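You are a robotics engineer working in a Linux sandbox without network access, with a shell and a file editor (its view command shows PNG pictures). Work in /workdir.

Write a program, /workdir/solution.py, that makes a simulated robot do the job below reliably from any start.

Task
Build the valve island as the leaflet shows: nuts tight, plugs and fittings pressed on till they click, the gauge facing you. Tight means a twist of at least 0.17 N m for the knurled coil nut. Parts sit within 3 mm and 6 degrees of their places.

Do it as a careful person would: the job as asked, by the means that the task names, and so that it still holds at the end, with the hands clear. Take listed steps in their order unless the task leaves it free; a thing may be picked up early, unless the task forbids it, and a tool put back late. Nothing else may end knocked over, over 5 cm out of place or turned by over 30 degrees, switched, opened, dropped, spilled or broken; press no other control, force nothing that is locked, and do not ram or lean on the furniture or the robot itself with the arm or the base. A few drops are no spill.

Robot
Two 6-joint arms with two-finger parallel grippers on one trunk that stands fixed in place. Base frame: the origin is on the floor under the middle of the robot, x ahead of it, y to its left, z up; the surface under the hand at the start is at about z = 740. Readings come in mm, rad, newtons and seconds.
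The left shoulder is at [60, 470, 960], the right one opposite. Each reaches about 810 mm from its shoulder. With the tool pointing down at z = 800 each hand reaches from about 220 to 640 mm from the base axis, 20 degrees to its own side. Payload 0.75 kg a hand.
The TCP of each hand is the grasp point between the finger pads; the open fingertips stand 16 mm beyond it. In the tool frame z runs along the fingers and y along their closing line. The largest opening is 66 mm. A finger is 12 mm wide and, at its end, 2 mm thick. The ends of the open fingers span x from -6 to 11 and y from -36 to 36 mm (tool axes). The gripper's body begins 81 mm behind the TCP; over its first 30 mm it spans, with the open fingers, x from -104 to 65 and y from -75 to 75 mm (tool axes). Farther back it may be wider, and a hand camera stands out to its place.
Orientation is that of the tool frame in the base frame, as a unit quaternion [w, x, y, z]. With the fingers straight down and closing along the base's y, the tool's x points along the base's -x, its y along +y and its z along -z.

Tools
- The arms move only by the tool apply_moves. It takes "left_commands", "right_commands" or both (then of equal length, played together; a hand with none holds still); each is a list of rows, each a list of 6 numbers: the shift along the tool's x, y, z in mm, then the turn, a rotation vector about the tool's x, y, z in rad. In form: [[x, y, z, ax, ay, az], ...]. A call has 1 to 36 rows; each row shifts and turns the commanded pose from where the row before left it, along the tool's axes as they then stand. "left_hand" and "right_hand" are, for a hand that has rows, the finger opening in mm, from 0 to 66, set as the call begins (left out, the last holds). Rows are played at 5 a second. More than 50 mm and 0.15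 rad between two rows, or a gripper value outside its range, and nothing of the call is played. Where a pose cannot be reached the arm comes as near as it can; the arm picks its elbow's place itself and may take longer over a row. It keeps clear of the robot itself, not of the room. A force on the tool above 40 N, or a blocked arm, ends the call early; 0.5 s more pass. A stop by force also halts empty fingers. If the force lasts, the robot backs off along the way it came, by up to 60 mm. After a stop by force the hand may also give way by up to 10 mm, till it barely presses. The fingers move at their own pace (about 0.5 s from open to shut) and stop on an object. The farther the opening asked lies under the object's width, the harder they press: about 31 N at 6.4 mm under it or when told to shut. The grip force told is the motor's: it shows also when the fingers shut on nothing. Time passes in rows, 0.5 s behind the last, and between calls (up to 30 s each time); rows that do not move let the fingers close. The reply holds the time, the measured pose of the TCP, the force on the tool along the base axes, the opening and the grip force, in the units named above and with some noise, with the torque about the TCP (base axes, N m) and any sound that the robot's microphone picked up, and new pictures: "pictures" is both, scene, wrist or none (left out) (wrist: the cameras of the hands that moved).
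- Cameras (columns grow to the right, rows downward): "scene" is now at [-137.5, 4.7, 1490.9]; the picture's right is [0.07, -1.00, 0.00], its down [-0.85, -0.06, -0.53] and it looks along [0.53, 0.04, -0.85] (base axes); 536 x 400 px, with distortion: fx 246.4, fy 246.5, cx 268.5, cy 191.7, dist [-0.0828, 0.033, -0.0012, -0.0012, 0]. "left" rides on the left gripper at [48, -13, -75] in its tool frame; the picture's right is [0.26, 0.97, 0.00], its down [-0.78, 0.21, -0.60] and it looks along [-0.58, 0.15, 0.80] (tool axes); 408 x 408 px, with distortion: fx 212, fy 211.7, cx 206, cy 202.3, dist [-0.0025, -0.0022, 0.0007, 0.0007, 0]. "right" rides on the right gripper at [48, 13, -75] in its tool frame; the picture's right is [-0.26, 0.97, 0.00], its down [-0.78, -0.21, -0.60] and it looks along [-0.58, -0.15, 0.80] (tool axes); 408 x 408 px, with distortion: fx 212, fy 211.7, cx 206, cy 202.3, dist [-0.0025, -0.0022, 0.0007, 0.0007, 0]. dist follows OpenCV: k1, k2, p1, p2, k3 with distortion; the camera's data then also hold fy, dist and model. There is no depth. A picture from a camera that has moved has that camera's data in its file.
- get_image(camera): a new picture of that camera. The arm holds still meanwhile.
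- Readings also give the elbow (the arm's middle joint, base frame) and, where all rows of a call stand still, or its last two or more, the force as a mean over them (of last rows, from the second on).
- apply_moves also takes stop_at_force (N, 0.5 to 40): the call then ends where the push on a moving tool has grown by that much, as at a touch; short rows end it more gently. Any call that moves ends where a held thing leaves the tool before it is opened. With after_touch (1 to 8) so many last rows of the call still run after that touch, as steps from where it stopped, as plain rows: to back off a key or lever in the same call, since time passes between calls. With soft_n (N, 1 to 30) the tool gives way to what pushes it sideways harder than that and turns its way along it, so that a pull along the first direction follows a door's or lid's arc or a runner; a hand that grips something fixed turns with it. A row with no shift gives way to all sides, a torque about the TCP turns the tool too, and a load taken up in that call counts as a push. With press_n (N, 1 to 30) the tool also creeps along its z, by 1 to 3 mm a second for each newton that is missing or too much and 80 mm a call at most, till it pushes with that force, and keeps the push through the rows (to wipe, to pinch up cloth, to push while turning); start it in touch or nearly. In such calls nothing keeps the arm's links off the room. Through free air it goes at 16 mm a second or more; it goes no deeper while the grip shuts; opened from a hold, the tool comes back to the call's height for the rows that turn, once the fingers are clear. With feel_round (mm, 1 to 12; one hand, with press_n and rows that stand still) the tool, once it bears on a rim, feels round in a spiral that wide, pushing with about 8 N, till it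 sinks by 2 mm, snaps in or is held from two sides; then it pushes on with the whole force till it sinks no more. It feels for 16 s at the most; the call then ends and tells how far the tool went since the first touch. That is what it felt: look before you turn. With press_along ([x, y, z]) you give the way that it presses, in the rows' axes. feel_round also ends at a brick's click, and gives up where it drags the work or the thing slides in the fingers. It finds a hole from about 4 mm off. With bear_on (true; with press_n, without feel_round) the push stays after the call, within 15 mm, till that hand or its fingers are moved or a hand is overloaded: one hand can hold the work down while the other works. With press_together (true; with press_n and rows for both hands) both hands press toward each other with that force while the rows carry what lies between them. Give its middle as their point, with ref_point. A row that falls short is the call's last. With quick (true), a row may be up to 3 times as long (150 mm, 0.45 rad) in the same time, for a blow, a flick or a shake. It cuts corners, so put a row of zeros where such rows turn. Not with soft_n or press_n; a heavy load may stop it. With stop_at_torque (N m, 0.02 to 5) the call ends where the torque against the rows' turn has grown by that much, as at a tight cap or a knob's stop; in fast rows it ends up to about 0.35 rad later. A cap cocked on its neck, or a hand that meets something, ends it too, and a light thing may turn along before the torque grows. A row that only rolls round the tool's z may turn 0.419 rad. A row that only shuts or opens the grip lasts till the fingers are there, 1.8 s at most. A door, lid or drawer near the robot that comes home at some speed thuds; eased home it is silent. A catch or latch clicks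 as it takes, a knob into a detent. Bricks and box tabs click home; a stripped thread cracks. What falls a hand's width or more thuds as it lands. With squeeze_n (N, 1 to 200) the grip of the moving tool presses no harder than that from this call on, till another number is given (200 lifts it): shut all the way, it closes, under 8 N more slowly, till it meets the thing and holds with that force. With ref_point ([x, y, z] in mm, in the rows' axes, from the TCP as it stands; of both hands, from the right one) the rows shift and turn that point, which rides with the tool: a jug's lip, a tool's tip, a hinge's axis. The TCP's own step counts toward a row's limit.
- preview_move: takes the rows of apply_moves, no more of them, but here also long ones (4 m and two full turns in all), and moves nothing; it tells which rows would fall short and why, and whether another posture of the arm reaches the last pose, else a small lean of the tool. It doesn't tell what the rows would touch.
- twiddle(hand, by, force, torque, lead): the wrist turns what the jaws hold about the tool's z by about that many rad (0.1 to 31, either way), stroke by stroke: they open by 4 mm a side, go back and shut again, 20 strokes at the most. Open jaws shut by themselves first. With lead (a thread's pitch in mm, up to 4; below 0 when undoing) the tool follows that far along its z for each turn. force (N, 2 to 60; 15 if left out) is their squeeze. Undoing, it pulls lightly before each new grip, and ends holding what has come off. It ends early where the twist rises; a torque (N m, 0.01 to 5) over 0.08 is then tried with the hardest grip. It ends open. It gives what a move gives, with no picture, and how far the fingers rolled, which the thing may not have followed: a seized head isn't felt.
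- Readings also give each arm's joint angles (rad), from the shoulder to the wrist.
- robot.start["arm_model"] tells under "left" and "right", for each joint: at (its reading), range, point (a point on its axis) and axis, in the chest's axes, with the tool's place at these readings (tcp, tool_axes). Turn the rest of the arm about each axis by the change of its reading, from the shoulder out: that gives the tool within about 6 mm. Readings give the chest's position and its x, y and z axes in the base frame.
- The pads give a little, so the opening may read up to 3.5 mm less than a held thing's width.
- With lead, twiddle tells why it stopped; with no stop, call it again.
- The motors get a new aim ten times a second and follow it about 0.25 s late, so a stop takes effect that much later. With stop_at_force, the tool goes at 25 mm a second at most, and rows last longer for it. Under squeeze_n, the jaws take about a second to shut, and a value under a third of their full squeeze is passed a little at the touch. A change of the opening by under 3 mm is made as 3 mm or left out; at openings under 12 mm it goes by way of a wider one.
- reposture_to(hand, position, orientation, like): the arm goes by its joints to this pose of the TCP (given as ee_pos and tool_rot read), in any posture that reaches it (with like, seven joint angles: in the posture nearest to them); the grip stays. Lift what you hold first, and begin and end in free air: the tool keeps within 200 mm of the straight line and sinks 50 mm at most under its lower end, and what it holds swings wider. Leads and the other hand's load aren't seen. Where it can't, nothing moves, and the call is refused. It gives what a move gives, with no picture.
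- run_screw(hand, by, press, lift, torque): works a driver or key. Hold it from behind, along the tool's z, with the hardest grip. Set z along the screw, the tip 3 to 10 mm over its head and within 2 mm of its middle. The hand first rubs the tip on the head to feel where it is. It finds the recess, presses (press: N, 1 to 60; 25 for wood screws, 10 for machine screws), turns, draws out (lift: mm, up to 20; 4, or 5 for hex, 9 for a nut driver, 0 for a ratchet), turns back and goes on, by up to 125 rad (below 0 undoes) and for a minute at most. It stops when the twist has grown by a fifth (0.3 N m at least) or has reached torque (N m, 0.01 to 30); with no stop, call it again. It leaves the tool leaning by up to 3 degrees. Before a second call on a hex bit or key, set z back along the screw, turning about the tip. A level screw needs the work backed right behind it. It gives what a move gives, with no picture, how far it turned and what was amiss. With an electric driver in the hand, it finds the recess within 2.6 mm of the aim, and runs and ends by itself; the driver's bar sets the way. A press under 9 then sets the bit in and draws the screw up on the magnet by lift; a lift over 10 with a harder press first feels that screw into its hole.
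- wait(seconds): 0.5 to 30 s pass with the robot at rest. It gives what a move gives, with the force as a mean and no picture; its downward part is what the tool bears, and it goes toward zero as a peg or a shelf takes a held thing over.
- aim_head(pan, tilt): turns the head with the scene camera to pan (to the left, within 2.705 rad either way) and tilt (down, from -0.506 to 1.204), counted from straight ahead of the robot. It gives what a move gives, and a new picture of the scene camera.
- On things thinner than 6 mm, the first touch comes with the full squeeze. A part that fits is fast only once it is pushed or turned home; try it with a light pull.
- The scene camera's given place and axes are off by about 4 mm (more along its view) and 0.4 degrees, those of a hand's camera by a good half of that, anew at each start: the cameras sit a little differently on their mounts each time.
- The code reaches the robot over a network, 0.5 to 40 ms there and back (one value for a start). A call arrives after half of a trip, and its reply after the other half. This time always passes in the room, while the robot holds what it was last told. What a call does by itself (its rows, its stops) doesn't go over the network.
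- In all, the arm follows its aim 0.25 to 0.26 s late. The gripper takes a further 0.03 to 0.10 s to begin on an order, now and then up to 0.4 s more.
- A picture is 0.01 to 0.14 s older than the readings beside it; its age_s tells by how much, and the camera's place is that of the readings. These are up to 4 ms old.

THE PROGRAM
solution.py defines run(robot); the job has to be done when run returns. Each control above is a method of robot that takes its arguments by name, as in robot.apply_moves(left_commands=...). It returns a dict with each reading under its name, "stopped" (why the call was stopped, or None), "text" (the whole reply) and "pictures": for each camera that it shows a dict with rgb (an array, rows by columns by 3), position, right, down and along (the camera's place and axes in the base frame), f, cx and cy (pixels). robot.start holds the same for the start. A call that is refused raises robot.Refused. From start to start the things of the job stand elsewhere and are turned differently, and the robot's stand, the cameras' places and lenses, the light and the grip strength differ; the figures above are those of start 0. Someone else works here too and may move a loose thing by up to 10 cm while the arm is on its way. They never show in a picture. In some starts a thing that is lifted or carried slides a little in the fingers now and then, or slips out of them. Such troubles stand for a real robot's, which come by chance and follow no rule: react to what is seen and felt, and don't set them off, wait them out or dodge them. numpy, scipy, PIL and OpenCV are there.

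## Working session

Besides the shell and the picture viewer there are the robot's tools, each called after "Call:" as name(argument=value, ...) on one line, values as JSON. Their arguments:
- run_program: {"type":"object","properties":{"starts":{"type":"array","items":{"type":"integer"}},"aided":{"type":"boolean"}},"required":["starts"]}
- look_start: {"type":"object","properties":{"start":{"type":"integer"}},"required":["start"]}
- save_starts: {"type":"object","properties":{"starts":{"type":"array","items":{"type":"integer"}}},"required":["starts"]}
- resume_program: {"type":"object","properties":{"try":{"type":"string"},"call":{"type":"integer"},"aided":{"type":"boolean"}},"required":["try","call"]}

Start 0 reads:
t: 0.0
left_ee_pos: [342.9, 84.9, 989.4]
left_tool_rot: [-0.007, 0.002, 1.0, 0.009]
left_ft_force: [-0.6, -0.3, 0.2]
left_moment: [0.01, 0.01, -0.02]
left_gripper_width: 65.9
left_gripper_force: 0.1
left_joint angles: [0.937, 0.445, 0.0, 1.178, 0.002, 1.541, 0.934]
left_elbow: [168.0, 323.0, 1205.0]
right_ee_pos: [411.1, -357.5, 1059.0]
right_tool_rot: [-0.01, -0.001, 1.0, -0.003]
right_ft_force: [-0.5, 0.3, -0.3]
right_moment: [0.04, -0.04, 0.01]
right_gripper_width: 65.9
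right_gripper_force: 0.1
right_joint angles: [0.311, 0.045, 0.0, 1.52, 0.0, 1.599, 0.307]
right_elbow: [128.9, -448.1, 1256.9]
chest position: [-0.1, 0.0, 960.1]
chest axes: [[1.0, 0.0, 0.0], [0.0, 1.0, 0.0], [0.0, 0.0, 1.0]]
head pan, tilt: [0.066, 1.011]
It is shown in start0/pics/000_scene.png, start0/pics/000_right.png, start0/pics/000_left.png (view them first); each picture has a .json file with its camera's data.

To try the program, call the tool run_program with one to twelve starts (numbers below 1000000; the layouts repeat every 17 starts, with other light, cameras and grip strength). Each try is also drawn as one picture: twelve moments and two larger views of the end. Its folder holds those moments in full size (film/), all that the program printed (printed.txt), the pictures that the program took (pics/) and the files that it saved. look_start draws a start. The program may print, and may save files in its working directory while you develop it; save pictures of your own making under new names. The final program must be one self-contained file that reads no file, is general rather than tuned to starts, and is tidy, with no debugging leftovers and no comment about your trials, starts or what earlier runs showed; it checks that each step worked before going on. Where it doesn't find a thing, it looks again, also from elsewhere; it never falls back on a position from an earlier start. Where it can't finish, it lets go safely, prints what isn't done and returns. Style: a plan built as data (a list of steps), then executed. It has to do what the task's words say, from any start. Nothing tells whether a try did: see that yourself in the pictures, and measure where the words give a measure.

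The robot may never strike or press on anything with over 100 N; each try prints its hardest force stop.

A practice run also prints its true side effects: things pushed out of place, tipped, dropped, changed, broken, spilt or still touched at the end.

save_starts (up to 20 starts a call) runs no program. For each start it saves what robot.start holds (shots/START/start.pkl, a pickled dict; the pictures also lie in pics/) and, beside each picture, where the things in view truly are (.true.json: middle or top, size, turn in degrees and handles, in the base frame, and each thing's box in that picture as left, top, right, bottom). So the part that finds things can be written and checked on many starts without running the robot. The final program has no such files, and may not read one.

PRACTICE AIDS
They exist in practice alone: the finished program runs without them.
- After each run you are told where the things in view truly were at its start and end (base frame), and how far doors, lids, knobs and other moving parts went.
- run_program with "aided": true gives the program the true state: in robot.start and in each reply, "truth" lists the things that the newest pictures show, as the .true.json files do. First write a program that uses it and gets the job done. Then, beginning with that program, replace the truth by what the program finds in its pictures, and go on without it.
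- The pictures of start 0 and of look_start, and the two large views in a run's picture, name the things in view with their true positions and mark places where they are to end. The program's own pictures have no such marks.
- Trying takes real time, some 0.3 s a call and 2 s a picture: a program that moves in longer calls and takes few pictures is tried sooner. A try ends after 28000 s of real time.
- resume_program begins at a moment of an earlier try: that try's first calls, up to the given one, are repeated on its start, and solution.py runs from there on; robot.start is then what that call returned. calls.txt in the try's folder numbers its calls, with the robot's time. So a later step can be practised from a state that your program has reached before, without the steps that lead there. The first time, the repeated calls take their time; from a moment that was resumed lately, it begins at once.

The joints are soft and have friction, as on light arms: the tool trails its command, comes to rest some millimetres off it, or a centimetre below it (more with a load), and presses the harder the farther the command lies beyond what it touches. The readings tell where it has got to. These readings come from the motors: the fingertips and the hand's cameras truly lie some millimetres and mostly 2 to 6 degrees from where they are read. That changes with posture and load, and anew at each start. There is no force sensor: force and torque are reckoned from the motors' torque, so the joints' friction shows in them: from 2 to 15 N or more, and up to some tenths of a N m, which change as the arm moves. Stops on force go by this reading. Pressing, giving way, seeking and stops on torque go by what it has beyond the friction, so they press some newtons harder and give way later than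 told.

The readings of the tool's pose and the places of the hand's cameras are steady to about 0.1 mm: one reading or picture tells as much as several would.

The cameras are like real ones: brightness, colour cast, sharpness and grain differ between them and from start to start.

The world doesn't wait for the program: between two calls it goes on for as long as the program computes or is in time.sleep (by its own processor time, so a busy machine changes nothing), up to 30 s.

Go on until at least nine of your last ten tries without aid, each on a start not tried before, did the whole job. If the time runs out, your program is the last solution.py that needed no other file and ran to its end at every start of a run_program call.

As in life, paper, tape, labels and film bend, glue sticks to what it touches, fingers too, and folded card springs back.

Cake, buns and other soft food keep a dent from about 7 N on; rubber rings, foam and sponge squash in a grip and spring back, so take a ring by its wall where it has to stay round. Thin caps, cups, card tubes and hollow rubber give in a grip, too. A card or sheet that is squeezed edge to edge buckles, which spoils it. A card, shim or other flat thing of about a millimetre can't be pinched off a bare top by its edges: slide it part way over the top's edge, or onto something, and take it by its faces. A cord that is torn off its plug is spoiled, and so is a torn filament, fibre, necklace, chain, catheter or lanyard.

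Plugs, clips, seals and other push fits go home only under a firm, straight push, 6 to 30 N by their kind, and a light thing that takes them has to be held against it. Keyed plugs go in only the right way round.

```bash
cd /workdir; ls -laR . | head -60; cat start0/pics/*.json; nproc; free -g
```

```text
.:
total 16
drwxr-xr-x  4 agent agent 4096 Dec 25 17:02 .
drwxr-xr-x 22 root  root  4096 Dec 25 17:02 ..
drwxr-xr-x  2 agent agent 4096 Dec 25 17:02 pics
drwxr-xr-x  3 agent agent 4096 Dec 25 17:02 start0

./pics:
total 8
drwxr-xr-x 2 agent agent 4096 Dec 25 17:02 .
drwxr-xr-x 4 agent agent 4096 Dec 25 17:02 ..

./start0:
total 12
drwxr-xr-x 3 agent agent 4096 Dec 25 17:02 .
drwxr-xr-x 4 agent agent 4096 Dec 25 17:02 ..
drwxr-xr-x 2 agent agent 4096 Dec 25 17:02 pics

./start0/pics:
total 728
drwxr-xr-x 2 agent agent   4096 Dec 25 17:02 .
drwxr-xr-x 3 agent agent   4096 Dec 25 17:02 ..
-rw-r--r-- 1 agent agent    274 Jan  1  1970 000_left.json
-rw-r--r-- 1 agent agent 210072 Jan  1  1970 000_left.png
-rw-r--r-- 1 agent agent    275 Jan  1  1970 000_right.json
-rw-r--r-- 1 agent agent 219066 Jan  1  1970 000_right.png
-rw-r--r-- 1 agent agent    274 Jan  1  1970 000_scene.json
-rw-r--r-- 1 agent agent 290611 Jan  1  1970 000_scene.png
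{"position": [296.6, 70.6, 1064.5], "right": [-0.2518, 0.9676, 0.0204], "down": [0.7844, 0.1917, 0.5899], "along": [0.5669, 0.1645, -0.8073], "f": 212.0, "cx": 206.0, "cy": 202.3, "fy": 211.7, "dist": [-0.0025, -0.0022, 0.0007, 0.0007, 0], "model": "radial", "age_s": 0.027}{"position": [364.8, -344.7, 1135.1], "right": [0.255, 0.9669, -0.0116], "down": [0.7869, -0.2005, 0.5836], "along": [0.5619, -0.158, -0.812], "f": 212.0, "cx": 206.0, "cy": 202.3, "fy": 211.7, "dist": [-0.0025, -0.0022, 0.0007, 0.0007, 0], "model": "radial", "age_s": 0.043}{"position": [-137.5, 4.7, 1490.9], "right": [0.0669, -0.9978, 0.0], "down": [-0.8456, -0.0567, -0.5309], "along": [0.5297, 0.0355, -0.8475], "f": 246.4, "cx": 268.5, "cy": 191.7, "fy": 246.5, "dist": [-0.0828, 0.033, -0.0012, -0.0012, 0], "model": "radial", "age_s": 0.044}2
               total        used        free      shared  buff/cache   available
Mem:               3           0           3           0           0           3
Swap:              0           0           0
```

View /workdir/start0/pics/000_scene.png

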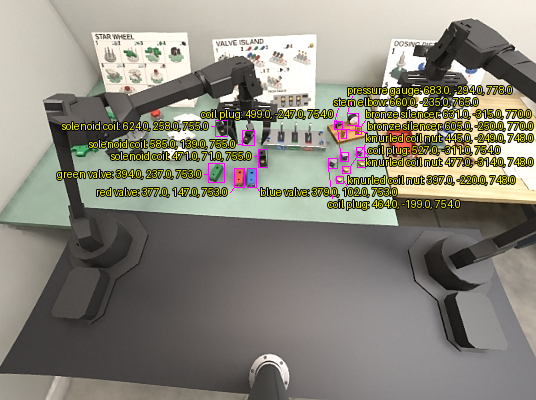

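View /workdir/start0/pics/000_right.png

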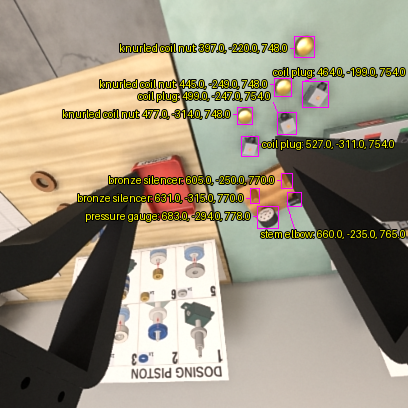

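View /workdir/start0/pics/000_left.png

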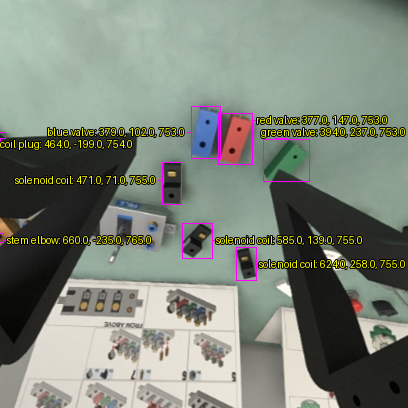

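Call:
save_starts(starts=[0,1,2,3,4,5,6,7,8,9,10,11,12,13,14,15,16])

```text
shots/0: start.pkl, pics/000_scene.true.json, pics/000_right.true.json, pics/000_left.true.json
shots/1: start.pkl, pics/000_scene.true.json, pics/000_right.true.json, pics/000_left.true.json
shots/2: start.pkl, pics/000_scene.true.json, pics/000_right.true.json, pics/000_left.true.json
shots/3: start.pkl, pics/000_scene.true.json, pics/000_right.true.json, pics/000_left.true.json
shots/4: start.pkl, pics/000_scene.true.json, pics/000_right.true.json, pics/000_left.true.json
shots/5: start.pkl, pics/000_scene.true.json, pics/000_right.true.json, pics/000_left.true.json
shots/6: start.pkl, pics/000_scene.true.json, pics/000_right.true.json, pics/000_left.true.json
shots/7: start.pkl, pics/000_scene.true.json, pics/000_right.true.json, pics/000_left.true.json
shots/8: start.pkl, pics/000_scene.true.json, pics/000_right.true.json, pics/000_left.true.json
shots/9: start.pkl, pics/000_scene.true.json, pics/000_right.true.json, pics/000_left.true.json
shots/10: start.pkl, pics/000_scene.true.json, pics/000_right.true.json, pics/000_left.true.json
shots/11: start.pkl, pics/000_scene.true.json, pics/000_right.true.json, pics/000_left.true.json
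shots/12: start.pkl, pics/000_scene.true.json, pics/000_right.true.json, pics/000_left.true.json
shots/13: start.pkl, pics/000_scene.true.json, pics/000_right.true.json, pics/000_left.true.json
shots/14: start.pkl, pics/000_scene.true.json, pics/000_right.true.json, pics/000_left.true.json
shots/15: start.pkl, pics/000_scene.true.json, pics/000_right.true.json, pics/000_left.true.json
shots/16: start.pkl, pics/000_scene.true.json, pics/000_right.true.json, pics/000_left.true.json
```

Call:
look_start(start=1)

```text
t: 0.0
left_ee_pos: [343.0, 82.8, 1013.5]
left_tool_rot: [-0.007, 0.002, 1.0, 0.01]
left_ft_force: [-0.4, 0.1, -0.4]
left_moment: [-0.05, -0.03, 0.01]
left_gripper_width: 66.0
left_gripper_force: 0.0
left_joint angles: [0.939, 0.45, 0.0, 1.089, 0.002, 1.625, 0.934]
left_elbow: [169.2, 321.1, 1204.1]
right_ee_pos: [372.2, -309.7, 1097.5]
right_tool_rot: [-0.009, 0.0, 1.0, -0.004]
right_ft_force: [0.4, -0.4, -0.3]
right_moment: [0.03, 0.02, 0.01]
right_gripper_width: 66.0
right_gripper_force: 0.1
right_joint angles: [0.473, -0.009, 0.0, 1.456, 0.002, 1.714, 0.473]
right_elbow: [111.0, -444.0, 1259.9]
chest position: [0.0, 0.1, 960.0]
chest axes: [[1.0, 0.0, 0.0], [0.0, 1.0, 0.0], [0.0, 0.0, 1.0]]
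head pan, tilt: [0.082, 0.791]
pictures: runs/002_start1/pics/000_scene.png, runs/002_start1/pics/000_right.png, runs/002_start1/pics/000_left.png
```

```bash
cd /workdir; ls -R shots/0 runs; cat shots/0/pics/000_scene.true.json; echo; python3 -c "
import pickle
d=pickle.load(open('shots/0/start.pkl','rb'))
for k,v in d.items():
    if k=='pictures':
        for c,p in v.items(): print(c,{a:(b if a!='rgb' else b.shape) for a,b in p.items()})
    else: print(k,v)
"; python3 -V; pip list 2>/dev/null; which gcc g++ cc clang
```

```text
runs:
002_start1

runs/002_start1:
pics

runs/002_start1/pics:
000_left.json
000_left.png
000_right.json
000_right.png
000_scene.json
000_scene.png

shots/0:
pics
start.pkl

shots/0/pics:
000_left.json
000_left.png
000_left.true.json
000_right.json
000_right.png
000_right.true.json
000_scene.json
000_scene.png
000_scene.true.json
{"time_s": 0.0, "things": [{"name": "blue valve", "centre": [379.0, 102.0, 753.0], "size": [28.0, 64.0, 26.0], "yaw": -88.0, "tilt": 0, "foot_top_z": [740.0, 766.0], "box": [247, 168, 256, 187]}, {"name": "solenoid coil", "centre": [624.0, 258.0, 755.0], "size": [28.0, 61.0, 30.0], "yaw": -58.0, "tilt": 0, "foot_top_z": [740.0, 770.0], "box": [215, 120, 227, 136]}, {"name": "green valve", "centre": [394.0, 237.0, 753.0], "size": [28.0, 64.0, 26.0], "yaw": -106.0, "tilt": 0, "foot_top_z": [740.0, 766.0], "box": [208, 163, 224, 182]}, {"name": "solenoid coil", "centre": [471.0, 71.0, 755.0], "size": [28.0, 61.0, 30.0], "yaw": -78.0, "tilt": 0, "foot_top_z": [740.0, 770.0], "box": [258, 149, 267, 167]}, {"name": "red valve", "centre": [377.0, 147.0, 753.0], "size": [28.0, 64.0, 26.0], "yaw": -90.0, "tilt": 0, "foot_top_z": [740.0, 766.0], "box": [234, 168, 244, 187]}, {"name": "solenoid coil", "centre": [585.0, 139.0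, 755.0], "size": [28.0, 61.0, 30.0], "yaw": -113.0, "tilt": 0, "foot_top_z": [740.0, 770.0], "box": [242, 130, 254, 145]}, {"name": "knurled coil nut", "centre": [397.0, -220.0, 748.0], "size": [24.0, 23.0, 16.0], "yaw": 121.0, "tilt": 0, "foot_top_z": [740.0, 756.0], "box": [336, 176, 343, 183]}, {"name": "coil plug", "centre": [464.0, -199.0, 754.0], "size": [22.0, 32.0, 28.0], "yaw": -125.0, "tilt": 0, "foot_top_z": [740.0, 768.0], "box": [328, 158, 337, 168]}, {"name": "knurled coil nut", "centre": [477.0, -314.0, 748.0], "size": [24.0, 23.0, 16.0], "yaw": 72.0, "tilt": 0, "foot_top_z": [740.0, 756.0], "box": [357, 160, 365, 167]}, {"name": "coil plug", "centre": [527.0, -311.0, 754.0], "size": [22.0, 32.0, 28.0], "yaw": -113.0, "tilt": 0, "foot_top_z": [740.0, 768.0], "box": [356, 147, 364, 157]}, {"name": "knurled coil nut", "centre": [445.0, -249.0, 748.0], "size": [24.0, 23.0, 16.0], "yaw": 88.0, "tilt": 0, "foot_top_z": [740.0, 756.0], "box": [342, 166, 350, 173]}, {"name": "coil plug", "centre": [499.0, -247.0, 754.0], "size": [22.0, 32.0, 28.0], "yaw": -75.0, "tilt": 0, "foot_top_z": [740.0, 768.0], "box": [340, 152, 348, 161]}, {"name": "bronze silencer", "centre": [605.0, -250.0, 770.0], "size": [16.0, 16.0, 46.0], "yaw": -68.0, "tilt": 0, "foot_top_z": [747.0, 793.0], "box": [341, 129, 346, 138]}, {"name": "bronze silencer", "centre": [631.0, -315.0, 770.0], "size": [16.0, 16.0, 46.0], "yaw": -68.0, "tilt": 0, "foot_top_z": [747.0, 793.0], "box": [355, 126, 361, 134]}, {"name": "stem elbow", "centre": [660.0, -235.0, 765.0], "size": [28.0, 15.0, 36.0], "yaw": -68.0, "tilt": 0, "foot_top_z": [747.0, 783.0], "box": [334, 121, 342, 129]}, {"name": "pressure gauge", "centre": [683.0, -294.0, 778.0], "size": [40.0, 20.0, 62.0], "yaw": -68.0, "tilt": 0, "foot_top_z":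 [747.0, 809.0], "box": [347, 113, 358, 125]}]}
stopped None
text t: 0.0
left_ee_pos: [342.9, 84.9, 989.4]
left_tool_rot: [-0.007, 0.002, 1.0, 0.009]
left_ft_force: [-0.6, -0.3, 0.2]
left_moment: [0.01, 0.01, -0.02]
left_gripper_width: 65.9
left_gripper_force: 0.1
left_joint angles: [0.937, 0.445, 0.0, 1.178, 0.002, 1.541, 0.934]
left_elbow: [168.0, 323.0, 1205.0]
right_ee_pos: [411.1, -357.5, 1059.0]
right_tool_rot: [-0.01, -0.001, 1.0, -0.003]
right_ft_force: [-0.5, 0.3, -0.3]
right_moment: [0.04, -0.04, 0.01]
right_gripper_width: 65.9
right_gripper_force: 0.1
right_joint angles: [0.311, 0.045, 0.0, 1.52, 0.0, 1.599, 0.307]
right_elbow: [128.9, -448.1, 1256.9]
chest position: [-0.1, 0.0, 960.1]
chest axes: [[1.0, 0.0, 0.0], [0.0, 1.0, 0.0], [0.0, 0.0, 1.0]]
head pan, tilt: [0.066, 1.011]
t 0.0
left_ee_pos [342.9, 84.9, 989.4]
left_tool_rot [-0.007, 0.002, 1.0, 0.009]
left_ft_force [-0.6, -0.3, 0.2]
left_moment [0.01, 0.01, -0.02]
left_gripper_width 65.9
left_gripper_force 0.1
left_joint angles [0.937, 0.445, 0.0, 1.178, 0.002, 1.541, 0.934]
left_elbow [168.0, 323.0, 1205.0]
right_ee_pos [411.1, -357.5, 1059.0]
right_tool_rot [-0.01, -0.001, 1.0, -0.003]
right_ft_force [-0.5, 0.3, -0.3]
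right_moment [0.04, -0.04, 0.01]
right_gripper_width 65.9
right_gripper_force 0.1
right_joint angles [0.311, 0.045, 0.0, 1.52, 0.0, 1.599, 0.307]
right_elbow [128.9, -448.1, 1256.9]
chest position [-0.1, 0.0, 960.1]
chest axes [[1.0, 0.0, 0.0], [0.0, 1.0, 0.0], [0.0, 0.0, 1.0]]
head pan, tilt [0.066, 1.011]
scene {'position': array([-137.5,    4.7, 1490.9]), 'right': array([ 0.0669, -0.9978,  0.    ]), 'down': array([-0.8456, -0.0567, -0.5309]), 'along': array([ 0.5297,  0.0355, -0.8475]), 'f': 246.4, 'cx': 268.5, 'cy': 191.7, 'fy': 246.5, 'dist': array([-0.0828,  0.033 , -0.0012, -0.0012,  0.    ]), 'model': 'radial', 'age_s': 0.044, 'rgb': (400, 536, 3)}
right {'position': array([ 364.8, -344.7, 1135.1]), 'right': array([ 0.255 ,  0.9669, -0.0116]), 'down': array([ 0.7869, -0.2005,  0.5836]), 'along': array([ 0.5619, -0.158 , -0.812 ]), 'f': 212.0, 'cx': 206.0, 'cy': 202.3, 'fy': 211.7, 'dist': array([-0.0025, -0.0022,  0.0007,  0.0007,  0.    ]), 'model': 'radial', 'age_s': 0.043, 'rgb': (408, 408, 3)}
left {'position': array([ 296.6,   70.6, 1064.5]), 'right': array([-0.2518,  0.9676,  0.0204]), 'down': array([0.7844, 0.1917, 0.5899]), 'along': array([ 0.5669,  0.1645, -0.8073]), 'f': 212.0, 'cx': 206.0, 'cy': 202.3, 'fy': 211.7, 'dist': array([-0.0025, -0.0022,  0.0007,  0.0007,  0.    ]), 'model': 'radial', 'age_s': 0.027, 'rgb': (408, 408, 3)}
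arm_model {'left': {'at': [0.93672, 0.44523, 0.0, 1.17897, 0.00122, 1.5406, 0.93305], 'range': [[-3.05433, 3.05433], [-1.81514, 1.22173], [0.0, 0.0], [0.03491, 3.10669], [-3.05433, 3.05433], [-1.8326, 2.19911], [-3.05433, 3.05433]], 'point': [[60.0, 470.0, -48.0], [60.0, 470.0, 0.0], [60.0, 470.0, 0.0], [168.4, 322.6, 245.1], [286.7, 161.7, 234.4], [345.9, 81.3, 229.1], [344.3, 83.2, 124.4]], 'axis': [[0.0, 0.0, -1.0], [0.8056, 0.5925, 0.0], [0.0, 0.0, 0.0], [0.8056, 0.5925, 0.0], [-0.5916, 0.8045, 0.0534], [0.8056, 0.5925, -0.0012], [0.0147, -0.018, 0.9997]], 'slides': [False, False, False, False, False, False, False], 'tcp': [343.0, 84.9, 29.4], 'tool_axes': [[-0.9999, 0.0027, 0.0139], [0.0029, 0.9998, 0.0179], [-0.0139, 0.018, -0.9997]]}, 'right': {'at': [0.31015, 0.04468, 0.0, 1.52018, -0.00035, 1.59802, 0.30718], 'range': [[-3.05433, 3.05433], [-1.81514, 1.22173], [0.0, 0.0], [0.03491, 3.10669], [-3.05433, 3.05433], [-1.8326, 2.19911], [-3.05433, 3.05433]], 'point': [[60.0, -470.0, -48.1], [60.0, -470.0, 0.0], [60.0, -470.0, 0.0], [129.4, -447.8, 297.0], [319.9, -386.7, 298.2], [415.1, -356.2, 298.8], [413.0, -356.9, 194.1]], 'axis': [[0.0, 0.0, 1.0], [-0.3052, 0.9523, 0.0], [0.0, 0.0, 0.0], [-0.3052, 0.9523, 0.0], [0.9523, 0.3052, 0.0059], [-0.3052, 0.9523, -0.0003], [-0.0202, -0.0068, -0.9998]], 'slides': [False, False, False, False, False, False, False], 'tcp': [411.1, -357.6, 99.1], 'tool_axes': [[-0.9998, -0.002, 0.0194], [-0.0022, 1.0, -0.0068], [-0.0194, -0.0068, -0.9998]]}}
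Python 3.13.15which: no gcc in (/usr/local/sbin:/usr/local/bin:/usr/sbin:/usr/bin:/sbin:/bin)
which: no g++ in (/usr/local/sbin:/usr/local/bin:/usr/sbin:/usr/bin:/sbin:/bin)
which: no cc in (/usr/local/sbin:/usr/local/bin:/usr/sbin:/usr/bin:/sbin:/bin)
which: no clang in (/usr/local/sbin:/usr/local/bin:/usr/sbin:/usr/bin:/sbin:/bin)
```

View /workdir/runs/002_start1/pics/000_scene.png

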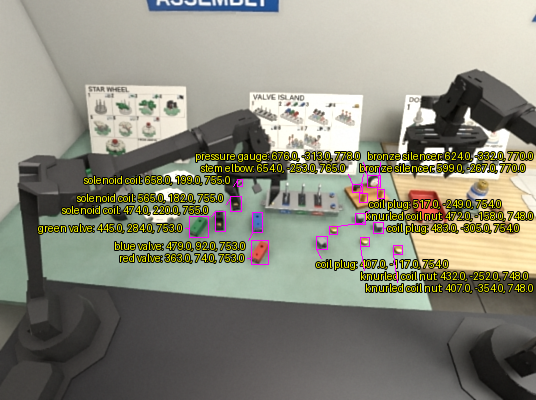

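```bash
cd /workdir; python3 -c "
import json,pickle
for s in range(17):
    T={}
    for c in ['scene','left','right']:
        for t in json.load(open(f'shots/{s}/pics/000_{c}.true.json'))['things']:
            T[(t['name'],tuple(t['centre']))]=t
    d=pickle.load(open(f'shots/{s}/start.pkl','rb'))
    print('==',s,d['left_ee_pos'],d['right_ee_pos'],d['chest position'],d['head pan, tilt'],d['pictures']['scene']['position'], d['pictures']['left']['f'], d['pictures']['scene']['f'])
    for k in sorted(T): print('   ',k[0],k[1],T[k]['yaw'],T[k]['size'],T[k]['tilt'],[x for x in T[k] if x not in ('name','centre','size','yaw','tilt','foot_top_z','box')])
" | head -330; python3 -c "
import cv2,scipy,numpy,PIL;print(cv2.__version__,scipy.__version__,numpy.__version__,PIL.__version__)
import pkgutil;print([m.name for m in pkgutil.iter_modules() if 'site-packages' in str(m.module_finder)])"
```

```text
== 0 [342.9, 84.9, 989.4] [411.1, -357.5, 1059.0] [-0.1, 0.0, 960.1] [0.066, 1.011] [-137.5    4.7 1490.9] 212.0 246.4
    blue valve (379.0, 102.0, 753.0) -88.0 [28.0, 64.0, 26.0] 0 []
    bronze silencer (605.0, -250.0, 770.0) -68.0 [16.0, 16.0, 46.0] 0 []
    bronze silencer (631.0, -315.0, 770.0) -68.0 [16.0, 16.0, 46.0] 0 []
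    coil plug (464.0, -199.0, 754.0) -125.0 [22.0, 32.0, 28.0] 0 []
    coil plug (499.0, -247.0, 754.0) -75.0 [22.0, 32.0, 28.0] 0 []
    coil plug (527.0, -311.0, 754.0) -113.0 [22.0, 32.0, 28.0] 0 []
    green valve (394.0, 237.0, 753.0) -106.0 [28.0, 64.0, 26.0] 0 []
    knurled coil nut (397.0, -220.0, 748.0) 121.0 [24.0, 23.0, 16.0] 0 []
    knurled coil nut (445.0, -249.0, 748.0) 88.0 [24.0, 23.0, 16.0] 0 []
    knurled coil nut (477.0, -314.0, 748.0) 72.0 [24.0, 23.0, 16.0] 0 []
    pressure gauge (683.0, -294.0, 778.0) -68.0 [40.0, 20.0, 62.0] 0 []
    red valve (377.0, 147.0, 753.0) -90.0 [28.0, 64.0, 26.0] 0 []
    solenoid coil (471.0, 71.0, 755.0) -78.0 [28.0, 61.0, 30.0] 0 []
    solenoid coil (585.0, 139.0, 755.0) -113.0 [28.0, 61.0, 30.0] 0 []
    solenoid coil (624.0, 258.0, 755.0) -58.0 [28.0, 61.0, 30.0] 0 []
    stem elbow (660.0, -235.0, 765.0) -68.0 [28.0, 15.0, 36.0] 0 []
== 1 [343.0, 82.8, 1013.5] [372.2, -309.7, 1097.5] [0.0, 0.1, 960.0] [0.082, 0.791] [-125.4    6.8 1507.7] 212.0 291.5
    blue valve (479.0, 92.0, 753.0) -80.0 [28.0, 64.0, 26.0] 0 []
    bronze silencer (599.0, -267.0, 770.0) -69.0 [16.0, 16.0, 46.0] 0 []
    bronze silencer (624.0, -332.0, 770.0) -69.0 [16.0, 16.0, 46.0] 0 []
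    coil plug (407.0, -117.0, 754.0) -52.0 [22.0, 32.0, 28.0] 0 []
    coil plug (483.0, -305.0, 754.0) -85.0 [22.0, 32.0, 28.0] 0 []
    coil plug (517.0, -249.0, 754.0) -80.0 [22.0, 32.0, 28.0] 0 []
    green valve (445.0, 284.0, 753.0) -108.0 [28.0, 64.0, 26.0] 0 []
    knurled coil nut (407.0, -354.0, 748.0) 116.0 [24.0, 23.0, 16.0] 0 []
    knurled coil nut (432.0, -252.0, 748.0) 54.0 [24.0, 23.0, 16.0] 0 []
    knurled coil nut (472.0, -158.0, 748.0) 124.0 [24.0, 23.0, 16.0] 0 []
    pressure gauge (676.0, -313.0, 778.0) -69.0 [40.0, 20.0, 62.0] 0 []
    red valve (363.0, 74.0, 753.0) -112.0 [28.0, 64.0, 26.0] 0 []
    solenoid coil (474.0, 220.0, 755.0) -80.0 [28.0, 61.0, 30.0] 0 []
    solenoid coil (565.0, 182.0, 755.0) -72.0 [28.0, 61.0, 30.0] 0 []
    solenoid coil (658.0, 199.0, 755.0) -123.0 [28.0, 61.0, 30.0] 0 []
    stem elbow (654.0, -253.0, 765.0) -69.0 [28.0, 15.0, 36.0] 0 []
== 2 [347.5, 62.6, 989.2] [365.7, -328.6, 1089.1] [-0.1, -0.1, 959.8] [-0.134, 0.883] [-130.4  -10.3 1500.4] 212.0 313.3
    blue valve (419.0, 15.0, 753.0) -58.0 [28.0, 64.0, 26.0] 0 []
    bronze silencer (612.0, -246.0, 770.0) -89.0 [16.0, 16.0, 46.0] 0 []
    bronze silencer (613.0, -316.0, 770.0) -89.0 [16.0, 16.0, 46.0] 0 []
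    coil plug (468.0, -365.0, 754.0) -104.0 [22.0, 32.0, 28.0] 0 []
    coil plug (486.0, -152.0, 754.0) -125.0 [22.0, 32.0, 28.0] 0 []
    coil plug (555.0, -302.0, 754.0) -80.0 [22.0, 32.0, 28.0] 0 []
    green valve (389.0, 201.0, 753.0) -118.0 [28.0, 64.0, 26.0] 0 []
    knurled coil nut (394.0, -216.0, 748.0) 88.0 [24.0, 23.0, 16.0] 0 []
    knurled coil nut (403.0, -320.0, 748.0) 118.0 [24.0, 23.0, 16.0] 0 []
    knurled coil nut (475.0, -272.0, 748.0) 98.0 [24.0, 23.0, 16.0] 0 []
    pressure gauge (669.0, -315.0, 778.0) -89.0 [40.0, 20.0, 62.0] 0 []
    red valve (516.0, 142.0, 753.0) -86.0 [28.0, 64.0, 26.0] 0 []
    solenoid coil (527.0, 276.0, 755.0) -90.0 [28.0, 61.0, 30.0] 0 []
    solenoid coil (605.0, 221.0, 755.0) -75.0 [28.0, 61.0, 30.0] 0 []
    solenoid coil (632.0, 133.0, 755.0) -102.0 [28.0, 61.0, 30.0] 0 []
    stem elbow (668.0, -252.0, 765.0) -89.0 [28.0, 15.0, 36.0] 0 []
== 3 [341.6, 88.0, 989.4] [323.4, -265.3, 1102.2] [0.2, 0.1, 959.9] [-0.017, 0.929] [-132.4   -1.5 1497. ] 212.0 281.8
    blue valve (383.0, 26.0, 753.0) -115.0 [28.0, 64.0, 26.0] 0 []
    bronze silencer (636.0, -324.0, 770.0) -102.0 [16.0, 16.0, 46.0] 0 []
    bronze silencer (650.0, -256.0, 770.0) -102.0 [16.0, 16.0, 46.0] 0 []
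    coil plug (503.0, -238.0, 754.0) -84.0 [22.0, 32.0, 28.0] 0 []
    coil plug (563.0, -358.0, 754.0) -55.0 [22.0, 32.0, 28.0] 0 []
    coil plug (568.0, -267.0, 754.0) -103.0 [22.0, 32.0, 28.0] 0 []
    green valve (468.0, 277.0, 753.0) -51.0 [28.0, 64.0, 26.0] 0 []
    knurled coil nut (404.0, -191.0, 748.0) 69.0 [24.0, 23.0, 16.0] 0 []
    knurled coil nut (470.0, -318.0, 748.0) 117.0 [24.0, 23.0, 16.0] 0 []
    knurled coil nut (484.0, -156.0, 748.0) 126.0 [24.0, 23.0, 16.0] 0 []
    pressure gauge (690.0, -336.0, 778.0) -102.0 [40.0, 20.0, 62.0] 0 []
    red valve (406.0, 195.0, 753.0) -94.0 [28.0, 64.0, 26.0] 0 []
    solenoid coil (456.0, 115.0, 755.0) -74.0 [28.0, 61.0, 30.0] 0 []
    solenoid coil (547.0, 165.0, 755.0) -100.0 [28.0, 61.0, 30.0] 0 []
    solenoid coil (689.0, 267.0, 755.0) -82.0 [28.0, 61.0, 30.0] 0 []
    stem elbow (704.0, -274.0, 765.0) -102.0 [28.0, 15.0, 36.0] 0 []
== 4 [341.5, 89.5, 989.4] [398.5, -334.7, 1035.2] [-0.1, -0.2, 960.0] [-0.236, 0.997] [-138.5  -16.5 1492. ] 212.0 307.8
    blue valve (374.0, 10.0, 753.0) -128.0 [28.0, 64.0, 26.0] 0 []
    bronze silencer (593.0, -284.0, 770.0) -76.0 [16.0, 16.0, 46.0] 0 []
    bronze silencer (610.0, -352.0, 770.0) -76.0 [16.0, 16.0, 46.0] 0 []
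    coil plug (431.0, -287.0, 754.0) -97.0 [22.0, 32.0, 28.0] 0 []
    coil plug (469.0, -334.0, 754.0) -104.0 [22.0, 32.0, 28.0] 0 []
    coil plug (491.0, -116.0, 754.0) -75.0 [22.0, 32.0, 28.0] 0 []
    green valve (503.0, 253.0, 753.0) -68.0 [28.0, 64.0, 26.0] 0 []
    knurled coil nut (331.0, -194.0, 748.0) 72.0 [24.0, 23.0, 16.0] 0 []
    knurled coil nut (418.0, -127.0, 748.0) 110.0 [24.0, 23.0, 16.0] 0 []
    knurled coil nut (434.0, -229.0, 748.0) 86.0 [24.0, 23.0, 16.0] 0 []
    pressure gauge (664.0, -338.0, 778.0) -76.0 [40.0, 20.0, 62.0] 0 []
    red valve (455.0, 107.0, 753.0) -123.0 [28.0, 64.0, 26.0] 0 []
    solenoid coil (508.0, 173.0, 755.0) -102.0 [28.0, 61.0, 30.0] 0 []
    solenoid coil (591.0, 266.0, 755.0) -89.0 [28.0, 61.0, 30.0] 0 []
    solenoid coil (623.0, 109.0, 755.0) -96.0 [28.0, 61.0, 30.0] 0 []
    stem elbow (649.0, -277.0, 765.0) -76.0 [28.0, 15.0, 36.0] 0 []
== 5 [341.9, 87.6, 989.3] [375.7, -303.3, 1062.6] [0.2, 0.1, 959.9] [-0.003, 0.822] [-1.2660e+02 -2.0000e-01  1.5053e+03] 212.0 234.4
    blue valve (459.0, 32.0, 753.0) -69.0 [28.0, 64.0, 26.0] 0 []
    bronze silencer (617.0, -305.0, 770.0) -124.0 [16.0, 16.0, 46.0] 0 []
    bronze silencer (656.0, -246.0, 770.0) -124.0 [16.0, 16.0, 46.0] 0 []
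    coil plug (401.0, -268.0, 754.0) -91.0 [22.0, 32.0, 28.0] 0 []
    coil plug (475.0, -119.0, 754.0) -102.0 [22.0, 32.0, 28.0] 0 []
    coil plug (491.0, -351.0, 754.0) -71.0 [22.0, 32.0, 28.0] 0 []
    green valve (428.0, 271.0, 753.0) -73.0 [28.0, 64.0, 26.0] 0 []
    knurled coil nut (376.0, -116.0, 748.0) 70.0 [24.0, 23.0, 16.0] 0 []
    knurled coil nut (433.0, -349.0, 748.0) 109.0 [24.0, 23.0, 16.0] 0 []
    knurled coil nut (482.0, -242.0, 748.0) 77.0 [24.0, 23.0, 16.0] 0 []
    pressure gauge (663.0, -336.0, 778.0) -124.0 [40.0, 20.0, 62.0] 0 []
    red valve (383.0, 186.0, 753.0) -59.0 [28.0, 64.0, 26.0] 0 []
    solenoid coil (490.0, 156.0, 755.0) -94.0 [28.0, 61.0, 30.0] 0 []
    solenoid coil (573.0, 197.0, 755.0) -98.0 [28.0, 61.0, 30.0] 0 []
    solenoid coil (656.0, 132.0, 755.0) -61.0 [28.0, 61.0, 30.0] 0 []
    stem elbow (699.0, -283.0, 765.0) -124.0 [28.0, 15.0, 36.0] 0 []
== 6 [287.9, 25.7, 1065.7] [441.0, -327.2, 1027.3] [-0.0, 0.1, 960.0] [-0.155, 0.981] [-136.3  -11.1 1493.1] 212.0 257.9
    blue valve (449.0, 54.0, 753.0) -120.0 [28.0, 64.0, 26.0] 0 []
    bronze silencer (586.0, -343.0, 770.0) -91.0 [16.0, 16.0, 46.0] 0 []
    bronze silencer (587.0, -273.0, 770.0) -91.0 [16.0, 16.0, 46.0] 0 []
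    coil plug (439.0, -370.0, 754.0) -84.0 [22.0, 32.0, 28.0] 0 []
    coil plug (488.0, -228.0, 754.0) -116.0 [22.0, 32.0, 28.0] 0 []
    coil plug (511.0, -304.0, 754.0) -57.0 [22.0, 32.0, 28.0] 0 []
    green valve (476.0, 256.0, 753.0) -106.0 [28.0, 64.0, 26.0] 0 []
    knurled coil nut (372.0, -282.0, 748.0) 127.0 [24.0, 23.0, 16.0] 0 []
    knurled coil nut (415.0, -223.0, 748.0) 95.0 [24.0, 23.0, 16.0] 0 []
    knurled coil nut (452.0, -285.0, 748.0) 94.0 [24.0, 23.0, 16.0] 0 []
    pressure gauge (642.0, -344.0, 778.0) -91.0 [40.0, 20.0, 62.0] 0 []
    red valve (371.0, 165.0, 753.0) -118.0 [28.0, 64.0, 26.0] 0 []
    solenoid coil (624.0, 271.0, 755.0) -61.0 [28.0, 61.0, 30.0] 0 []
    solenoid coil (639.0, 197.0, 755.0) -111.0 [28.0, 61.0, 30.0] 0 []
    solenoid coil (668.0, 98.0, 755.0) -85.0 [28.0, 61.0, 30.0] 0 []
    stem elbow (643.0, -281.0, 765.0) -91.0 [28.0, 15.0, 36.0] 0 []
== 7 [285.4, 46.8, 1057.8] [392.6, -315.1, 1069.6] [0.2, 0.1, 960.1] [0.243, 0.719] [-124.4   20.4 1513.7] 212.0 225.4
    blue valve (430.0, 25.0, 753.0) -83.0 [28.0, 64.0, 26.0] 0 []
    bronze silencer (607.0, -261.0, 770.0) -85.0 [16.0, 16.0, 46.0] 0 []
    bronze silencer (614.0, -331.0, 770.0) -85.0 [16.0, 16.0, 46.0] 0 []
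    coil plug (465.0, -291.0, 754.0) -67.0 [22.0, 32.0, 28.0] 0 []
    coil plug (488.0, -199.0, 754.0) -86.0 [22.0, 32.0, 28.0] 0 []
    coil plug (522.0, -252.0, 754.0) -100.0 [22.0, 32.0, 28.0] 0 []
    green valve (382.0, 176.0, 753.0) -85.0 [28.0, 64.0, 26.0] 0 []
    knurled coil nut (342.0, -260.0, 748.0) 102.0 [24.0, 23.0, 16.0] 0 []
    knurled coil nut (381.0, -308.0, 748.0) 81.0 [24.0, 23.0, 16.0] 0 []
    knurled coil nut (480.0, -104.0, 748.0) 77.0 [24.0, 23.0, 16.0] 0 []
    pressure gauge (669.0, -326.0, 778.0) -85.0 [40.0, 20.0, 62.0] 0 []
    red valve (500.0, 217.0, 753.0) -96.0 [28.0, 64.0, 26.0] 0 []
    solenoid coil (488.0, 115.0, 755.0) -70.0 [28.0, 61.0, 30.0] 0 []
    solenoid coil (612.0, 192.0, 755.0) -94.0 [28.0, 61.0, 30.0] 0 []
    solenoid coil (628.0, 265.0, 755.0) -72.0 [28.0, 61.0, 30.0] 0 []
    stem elbow (664.0, -263.0, 765.0) -85.0 [28.0, 15.0, 36.0] 0 []
== 8 [344.4, 76.3, 1010.8] [424.4, -346.7, 1052.8] [0.0, -0.1, 960.1] [-0.218, 0.773] [-126.2  -18.  1509.2] 212.0 307.1
    blue valve (364.0, 35.0, 753.0) -54.0 [28.0, 64.0, 26.0] 0 []
    bronze silencer (594.0, -273.0, 770.0) -65.0 [16.0, 16.0, 46.0] 0 []
    bronze silencer (623.0, -336.0, 770.0) -65.0 [16.0, 16.0, 46.0] 0 []
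    coil plug (419.0, -249.0, 754.0) -69.0 [22.0, 32.0, 28.0] 0 []
    coil plug (451.0, -319.0, 754.0) -93.0 [22.0, 32.0, 28.0] 0 []
    coil plug (459.0, -149.0, 754.0) -116.0 [22.0, 32.0, 28.0] 0 []
    green valve (358.0, 142.0, 753.0) -111.0 [28.0, 64.0, 26.0] 0 []
    knurled coil nut (352.0, -349.0, 748.0) 92.0 [24.0, 23.0, 16.0] 0 []
    knurled coil nut (352.0, -140.0, 748.0) 128.0 [24.0, 23.0, 16.0] 0 []
    knurled coil nut (469.0, -246.0, 748.0) 64.0 [24.0, 23.0, 16.0] 0 []
    pressure gauge (674.0, -313.0, 778.0) -65.0 [40.0, 20.0, 62.0] 0 []
    red valve (465.0, 85.0, 753.0) -68.0 [28.0, 64.0, 26.0] 0 []
    solenoid coil (487.0, 212.0, 755.0) -120.0 [28.0, 61.0, 30.0] 0 []
    solenoid coil (555.0, 278.0, 755.0) -76.0 [28.0, 61.0, 30.0] 0 []
    solenoid coil (613.0, 147.0, 755.0) -77.0 [28.0, 61.0, 30.0] 0 []
    stem elbow (647.0, -255.0, 765.0) -65.0 [28.0, 15.0, 36.0] 0 []
== 9 [348.1, 57.0, 988.7] [355.0, -220.4, 1039.3] [-0.1, 0.0, 960.0] [0.031, 0.845] [-127.8    2.4 1503.3] 212.0 295.9
    blue valve (503.0, 101.0, 753.0) -129.0 [28.0, 64.0, 26.0] 0 []
    bronze silencer (615.0, -333.0, 770.0) -99.0 [16.0, 16.0, 46.0] 0 []
    bronze silencer (626.0, -264.0, 770.0) -99.0 [16.0, 16.0, 46.0] 0 []
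    coil plug (426.0, -195.0, 754.0) -111.0 [22.0, 32.0, 28.0] 0 []
    coil plug (502.0, -287.0, 754.0) -98.0 [22.0, 32.0, 28.0] 0 []
    coil plug (549.0, -338.0, 754.0) -78.0 [22.0, 32.0, 28.0] 0 []
    green valve (449.0, 271.0, 753.0) -99.0 [28.0, 64.0, 26.0] 0 []
    knurled coil nut (369.0, -194.0, 748.0) 90.0 [24.0, 23.0, 16.0] 0 []
    knurled coil nut (415.0, -334.0, 748.0) 92.0 [24.0, 23.0, 16.0] 0 []
    knurled coil nut (425.0, -276.0, 748.0) 99.0 [24.0, 23.0, 16.0] 0 []
    pressure gauge (670.0, -342.0, 778.0) -99.0 [40.0, 20.0, 62.0] 0 []
    red valve (398.0, 83.0, 753.0) -100.0 [28.0, 64.0, 26.0] 0 []
    solenoid coil (578.0, 281.0, 755.0) -88.0 [28.0, 61.0, 30.0] 0 []
    solenoid coil (595.0, 210.0, 755.0) -98.0 [28.0, 61.0, 30.0] 0 []
    solenoid coil (596.0, 143.0, 755.0) -87.0 [28.0, 61.0, 30.0] 0 []
    stem elbow (680.0, -280.0, 765.0) -99.0 [28.0, 15.0, 36.0] 0 []
== 10 [280.1, 71.7, 1064.5] [337.6, -246.1, 1103.3] [-0.2, 0.0, 960.0] [0.134, 0.822] [-127.3   10.8 1505.2] 212.0 236.3
    blue valve (480.0, 66.0, 753.0) -90.0 [28.0, 64.0, 26.0] 0 []
    bronze silencer (606.0, -263.0, 770.0) -60.0 [16.0, 16.0, 46.0] 0 []
    bronze silencer (641.0, -324.0, 770.0) -60.0 [16.0, 16.0, 46.0] 0 []
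    coil plug (437.0, -264.0, 754.0) -68.0 [22.0, 32.0, 28.0] 0 []
    coil plug (461.0, -321.0, 754.0) -95.0 [22.0, 32.0, 28.0] 0 []
    coil plug (517.0, -222.0, 754.0) -60.0 [22.0, 32.0, 28.0] 0 []
    green valve (443.0, 274.0, 753.0) -81.0 [28.0, 64.0, 26.0] 0 []
    knurled coil nut (375.0, -177.0, 748.0) 85.0 [24.0, 23.0, 16.0] 0 []
    knurled coil nut (385.0, -301.0, 748.0) 106.0 [24.0, 23.0, 16.0] 0 []
    knurled coil nut (457.0, -147.0, 748.0) 101.0 [24.0, 23.0, 16.0] 0 []
    pressure gauge (689.0, -296.0, 778.0) -60.0 [40.0, 20.0, 62.0] 0 []
    red valve (381.0, 144.0, 753.0) -73.0 [28.0, 64.0, 26.0] 0 []
    solenoid coil (533.0, 135.0, 755.0) -111.0 [28.0, 61.0, 30.0] 0 []
    solenoid coil (636.0, 185.0, 755.0) -73.0 [28.0, 61.0, 30.0] 0 []
    solenoid coil (647.0, 250.0, 755.0) -115.0 [28.0, 61.0, 30.0] 0 []
    stem elbow (658.0, -241.0, 765.0) -60.0 [28.0, 15.0, 36.0] 0 []
== 11 [342.6, 83.9, 988.8] [407.3, -267.2, 1032.7] [-0.1, -0.0, 960.0] [0.061, 0.813] [-126.4    4.9 1505.8] 212.0 242.1
    blue valve (377.0, 0.0, 753.0) -126.0 [28.0, 64.0, 26.0] 0 []
    bronze silencer (592.0, -262.0, 770.0) -70.0 [16.0, 16.0, 46.0] 0 []
    bronze silencer (617.0, -328.0, 770.0) -70.0 [16.0, 16.0, 46.0] 0 []
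    coil plug (468.0, -203.0, 754.0) -73.0 [22.0, 32.0, 28.0] 0 []
    coil plug (489.0, -246.0, 754.0) -88.0 [22.0, 32.0, 28.0] 0 []
    coil plug (516.0, -300.0, 754.0) -116.0 [22.0, 32.0, 28.0] 0 []
    green valve (388.0, 159.0, 753.0) -90.0 [28.0, 64.0, 26.0] 0 []
    knurled coil nut (368.0, -164.0, 748.0) 51.0 [24.0, 23.0, 16.0] 0 []
    knurled coil nut (385.0, -288.0, 748.0) 60.0 [24.0, 23.0, 16.0] 0 []
    knurled coil nut (446.0, -373.0, 748.0) 94.0 [24.0, 23.0, 16.0] 0 []
    pressure gauge (669.0, -308.0, 778.0) -70.0 [40.0, 20.0, 62.0] 0 []
    red valve (508.0, 243.0, 753.0) -78.0 [28.0, 64.0, 26.0] 0 []
    solenoid coil (536.0, 123.0, 755.0) -64.0 [28.0, 61.0, 30.0] 0 []
    solenoid coil (626.0, 259.0, 755.0) -74.0 [28.0, 61.0, 30.0] 0 []
    solenoid coil (675.0, 186.0, 755.0) -82.0 [28.0, 61.0, 30.0] 0 []
    stem elbow (647.0, -249.0, 765.0) -70.0 [28.0, 15.0, 36.0] 0 []
== 12 [287.6, 34.7, 1069.7] [389.6, -317.0, 1060.2] [-0.0, -0.0, 959.9] [-0.199, 0.696] [-122.6  -17.  1515.7] 212.0 251.7
    blue valve (427.0, 125.0, 753.0) -123.0 [28.0, 64.0, 26.0] 0 []
    bronze silencer (618.0, -333.0, 770.0) -99.0 [16.0, 16.0, 46.0] 0 []
    bronze silencer (629.0, -264.0, 770.0) -99.0 [16.0, 16.0, 46.0] 0 []
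    coil plug (431.0, -108.0, 754.0) -82.0 [22.0, 32.0, 28.0] 0 []
    coil plug (482.0, -355.0, 754.0) -89.0 [22.0, 32.0, 28.0] 0 []
    coil plug (517.0, -275.0, 754.0) -116.0 [22.0, 32.0, 28.0] 0 []
    green valve (408.0, 252.0, 753.0) -122.0 [28.0, 64.0, 26.0] 0 []
    knurled coil nut (385.0, -254.0, 748.0) 102.0 [24.0, 23.0, 16.0] 0 []
    knurled coil nut (443.0, -189.0, 748.0) 67.0 [24.0, 23.0, 16.0] 0 []
    knurled coil nut (445.0, -281.0, 748.0) 88.0 [24.0, 23.0, 16.0] 0 []
    pressure gauge (674.0, -342.0, 778.0) -99.0 [40.0, 20.0, 62.0] 0 []
    red valve (503.0, 202.0, 753.0) -116.0 [28.0, 64.0, 26.0] 0 []
    solenoid coil (516.0, 142.0, 755.0) -97.0 [28.0, 61.0, 30.0] 0 []
    solenoid coil (588.0, 290.0, 755.0) -103.0 [28.0, 61.0, 30.0] 0 []
    solenoid coil (596.0, 132.0, 755.0) -90.0 [28.0, 61.0, 30.0] 0 []
    stem elbow (683.0, -279.0, 765.0) -99.0 [28.0, 15.0, 36.0] 0 []
== 13 [281.1, 67.9, 1043.4] [320.5, -268.6, 1086.0] [-0.1, -0.1, 959.9] [-0.091, 0.773] [-124.6   -7.4 1509.1] 212.0 256.9
    blue valve (410.0, 76.0, 753.0) -89.0 [28.0, 64.0, 26.0] 0 []
    bronze silencer (618.0, -276.0, 770.0) -80.0 [16.0, 16.0, 46.0] 0 []
    bronze silencer (631.0, -344.0, 770.0) -80.0 [16.0, 16.0, 46.0] 0 []
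    coil plug (460.0, -322.0, 754.0) -52.0 [22.0, 32.0, 28.0] 0 []
    coil plug (467.0, -198.0, 754.0) -72.0 [22.0, 32.0, 28.0] 0 []
    coil plug (527.0, -266.0, 754.0) -112.0 [22.0, 32.0, 28.0] 0 []
    green valve (460.0, 136.0, 753.0) -96.0 [28.0, 64.0, 26.0] 0 []
    knurled coil nut (364.0, -157.0, 748.0) 99.0 [24.0, 23.0, 16.0] 0 []
    knurled coil nut (404.0, -369.0, 748.0) 92.0 [24.0, 23.0, 16.0] 0 []
    knurled coil nut (436.0, -256.0, 748.0) 68.0 [24.0, 23.0, 16.0] 0 []
    pressure gauge (686.0, -335.0, 778.0) -80.0 [40.0, 20.0, 62.0] 0 []
    red valve (496.0, 228.0, 753.0) -120.0 [28.0, 64.0, 26.0] 0 []
    solenoid coil (586.0, 149.0, 755.0) -113.0 [28.0, 61.0, 30.0] 0 []
    solenoid coil (587.0, 206.0, 755.0) -94.0 [28.0, 61.0, 30.0] 0 []
    solenoid coil (669.0, 291.0, 755.0) -95.0 [28.0, 61.0, 30.0] 0 []
    stem elbow (675.0, -272.0, 765.0) -80.0 [28.0, 15.0, 36.0] 0 []
== 14 [346.8, 63.7, 1010.6] [285.6, -208.7, 1111.4] [0.0, 0.0, 960.0] [0.218, 0.862] [-130.5   17.  1502. ] 212.0 240.3
    blue valve (418.0, 67.0, 753.0) -52.0 [28.0, 64.0, 26.0] 0 []
    bronze silencer (604.0, -240.0, 770.0) -82.0 [16.0, 16.0, 46.0] 0 []
    bronze silencer (614.0, -309.0, 770.0) -82.0 [16.0, 16.0, 46.0] 0 []
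    coil plug (465.0, -318.0, 754.0) -90.0 [22.0, 32.0, 28.0] 0 []
    coil plug (492.0, -215.0, 754.0) -95.0 [22.0, 32.0, 28.0] 0 []
    coil plug (524.0, -298.0, 754.0) -74.0 [22.0, 32.0, 28.0] 0 []
    green valve (367.0, 199.0, 753.0) -87.0 [28.0, 64.0, 26.0] 0 []
    knurled coil nut (356.0, -133.0, 748.0) 94.0 [24.0, 23.0, 16.0] 0 []
    knurled coil nut (398.0, -270.0, 748.0) 108.0 [24.0, 23.0, 16.0] 0 []
    knurled coil nut (475.0, -260.0, 748.0) 93.0 [24.0, 23.0, 16.0] 0 []
    pressure gauge (669.0, -301.0, 778.0) -82.0 [40.0, 20.0, 62.0] 0 []
    red valve (486.0, 139.0, 753.0) -99.0 [28.0, 64.0, 26.0] 0 []
    solenoid coil (587.0, 266.0, 755.0) -87.0 [28.0, 61.0, 30.0] 0 []
    solenoid coil (626.0, 115.0, 755.0) -111.0 [28.0, 61.0, 30.0] 0 []
    solenoid coil (628.0, 196.0, 755.0) -103.0 [28.0, 61.0, 30.0] 0 []
    stem elbow (660.0, -239.0, 765.0) -82.0 [28.0, 15.0, 36.0] 0 []
== 15 [349.6, 47.9, 1018.1] [438.8, -333.1, 1038.7] [0.2, -0.1, 960.0] [-0.152, 0.782] [-125.6  -12.5 1508.5] 212.0 288.6
    blue valve (408.0, 20.0, 753.0) -76.0 [28.0, 64.0, 26.0] 0 []
    bronze silencer (596.0, -348.0, 770.0) -93.0 [16.0, 16.0, 46.0] 0 []
    bronze silencer (600.0, -278.0, 770.0) -93.0 [16.0, 16.0, 46.0] 0 []
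    coil plug (479.0, -285.0, 754.0) -123.0 [22.0, 32.0, 28.0] 0 []
    coil plug (489.0, -140.0, 754.0) -83.0 [22.0, 32.0, 28.0] 0 []
    coil plug (496.0, -340.0, 754.0) -121.0 [22.0, 32.0, 28.0] 0 []
    green valve (486.0, 283.0, 753.0) -108.0 [28.0, 64.0, 26.0] 0 []
    knurled coil nut (346.0, -276.0, 748.0) 92.0 [24.0, 23.0, 16.0] 0 []
    knurled coil nut (367.0, -200.0, 748.0) 119.0 [24.0, 23.0, 16.0] 0 []
    knurled coil nut (447.0, -230.0, 748.0) 79.0 [24.0, 23.0, 16.0] 0 []
    pressure gauge (652.0, -351.0, 778.0) -93.0 [40.0, 20.0, 62.0] 0 []
    red valve (456.0, 166.0, 753.0) -104.0 [28.0, 64.0, 26.0] 0 []
    solenoid coil (495.0, 91.0, 755.0) -116.0 [28.0, 61.0, 30.0] 0 []
    solenoid coil (580.0, 123.0, 755.0) -113.0 [28.0, 61.0, 30.0] 0 []
    solenoid coil (614.0, 264.0, 755.0) -120.0 [28.0, 61.0, 30.0] 0 []
    stem elbow (655.0, -287.0, 765.0) -93.0 [28.0, 15.0, 36.0] 0 []
== 16 [345.9, 71.5, 1030.0] [406.9, -292.3, 1024.3] [-0.0, 0.1, 960.1] [-0.023, 0.962] [-134.4   -1.6 1494.4] 212.0 294.6
    blue valve (418.0, 32.0, 753.0) -106.0 [28.0, 64.0, 26.0] 0 []
    bronze silencer (592.0, -265.0, 770.0) -66.0 [16.0, 16.0, 46.0] 0 []
    bronze silencer (621.0, -329.0, 770.0) -66.0 [16.0, 16.0, 46.0] 0 []
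    coil plug (498.0, -260.0, 754.0) -90.0 [22.0, 32.0, 28.0] 0 []
    coil plug (521.0, -373.0, 754.0) -78.0 [22.0, 32.0, 28.0] 0 []
    coil plug (525.0, -315.0, 754.0) -112.0 [22.0, 32.0, 28.0] 0 []
    green valve (358.0, 162.0, 753.0) -107.0 [28.0, 64.0, 26.0] 0 []
    knurled coil nut (382.0, -330.0, 748.0) 98.0 [24.0, 23.0, 16.0] 0 []
    knurled coil nut (405.0, -194.0, 748.0) 72.0 [24.0, 23.0, 16.0] 0 []
    knurled coil nut (408.0, -246.0, 748.0) 123.0 [24.0, 23.0, 16.0] 0 []
    pressure gauge (672.0, -306.0, 778.0) -66.0 [40.0, 20.0, 62.0] 0 []
    red valve (499.0, 143.0, 753.0) -98.0 [28.0, 64.0, 26.0] 0 []
    solenoid coil (572.0, 283.0, 755.0) -88.0 [28.0, 61.0, 30.0] 0 []
    solenoid coil (592.0, 113.0, 755.0) -97.0 [28.0, 61.0, 30.0] 0 []
    solenoid coil (617.0, 207.0, 755.0) -107.0 [28.0, 61.0, 30.0] 0 []
    stem elbow (646.0, -248.0, 765.0) -66.0 [28.0, 15.0, 36.0] 0 []
4.12.0 1.16.1 2.3.5 12.3.0
['OpenGL', 'PIL', 'absl', 'etils', 'fsspec', 'glfw', 'importlib_resources', 'mujoco', 'numpy', 'scipy', 'typing_extensions', 'zipp']
```

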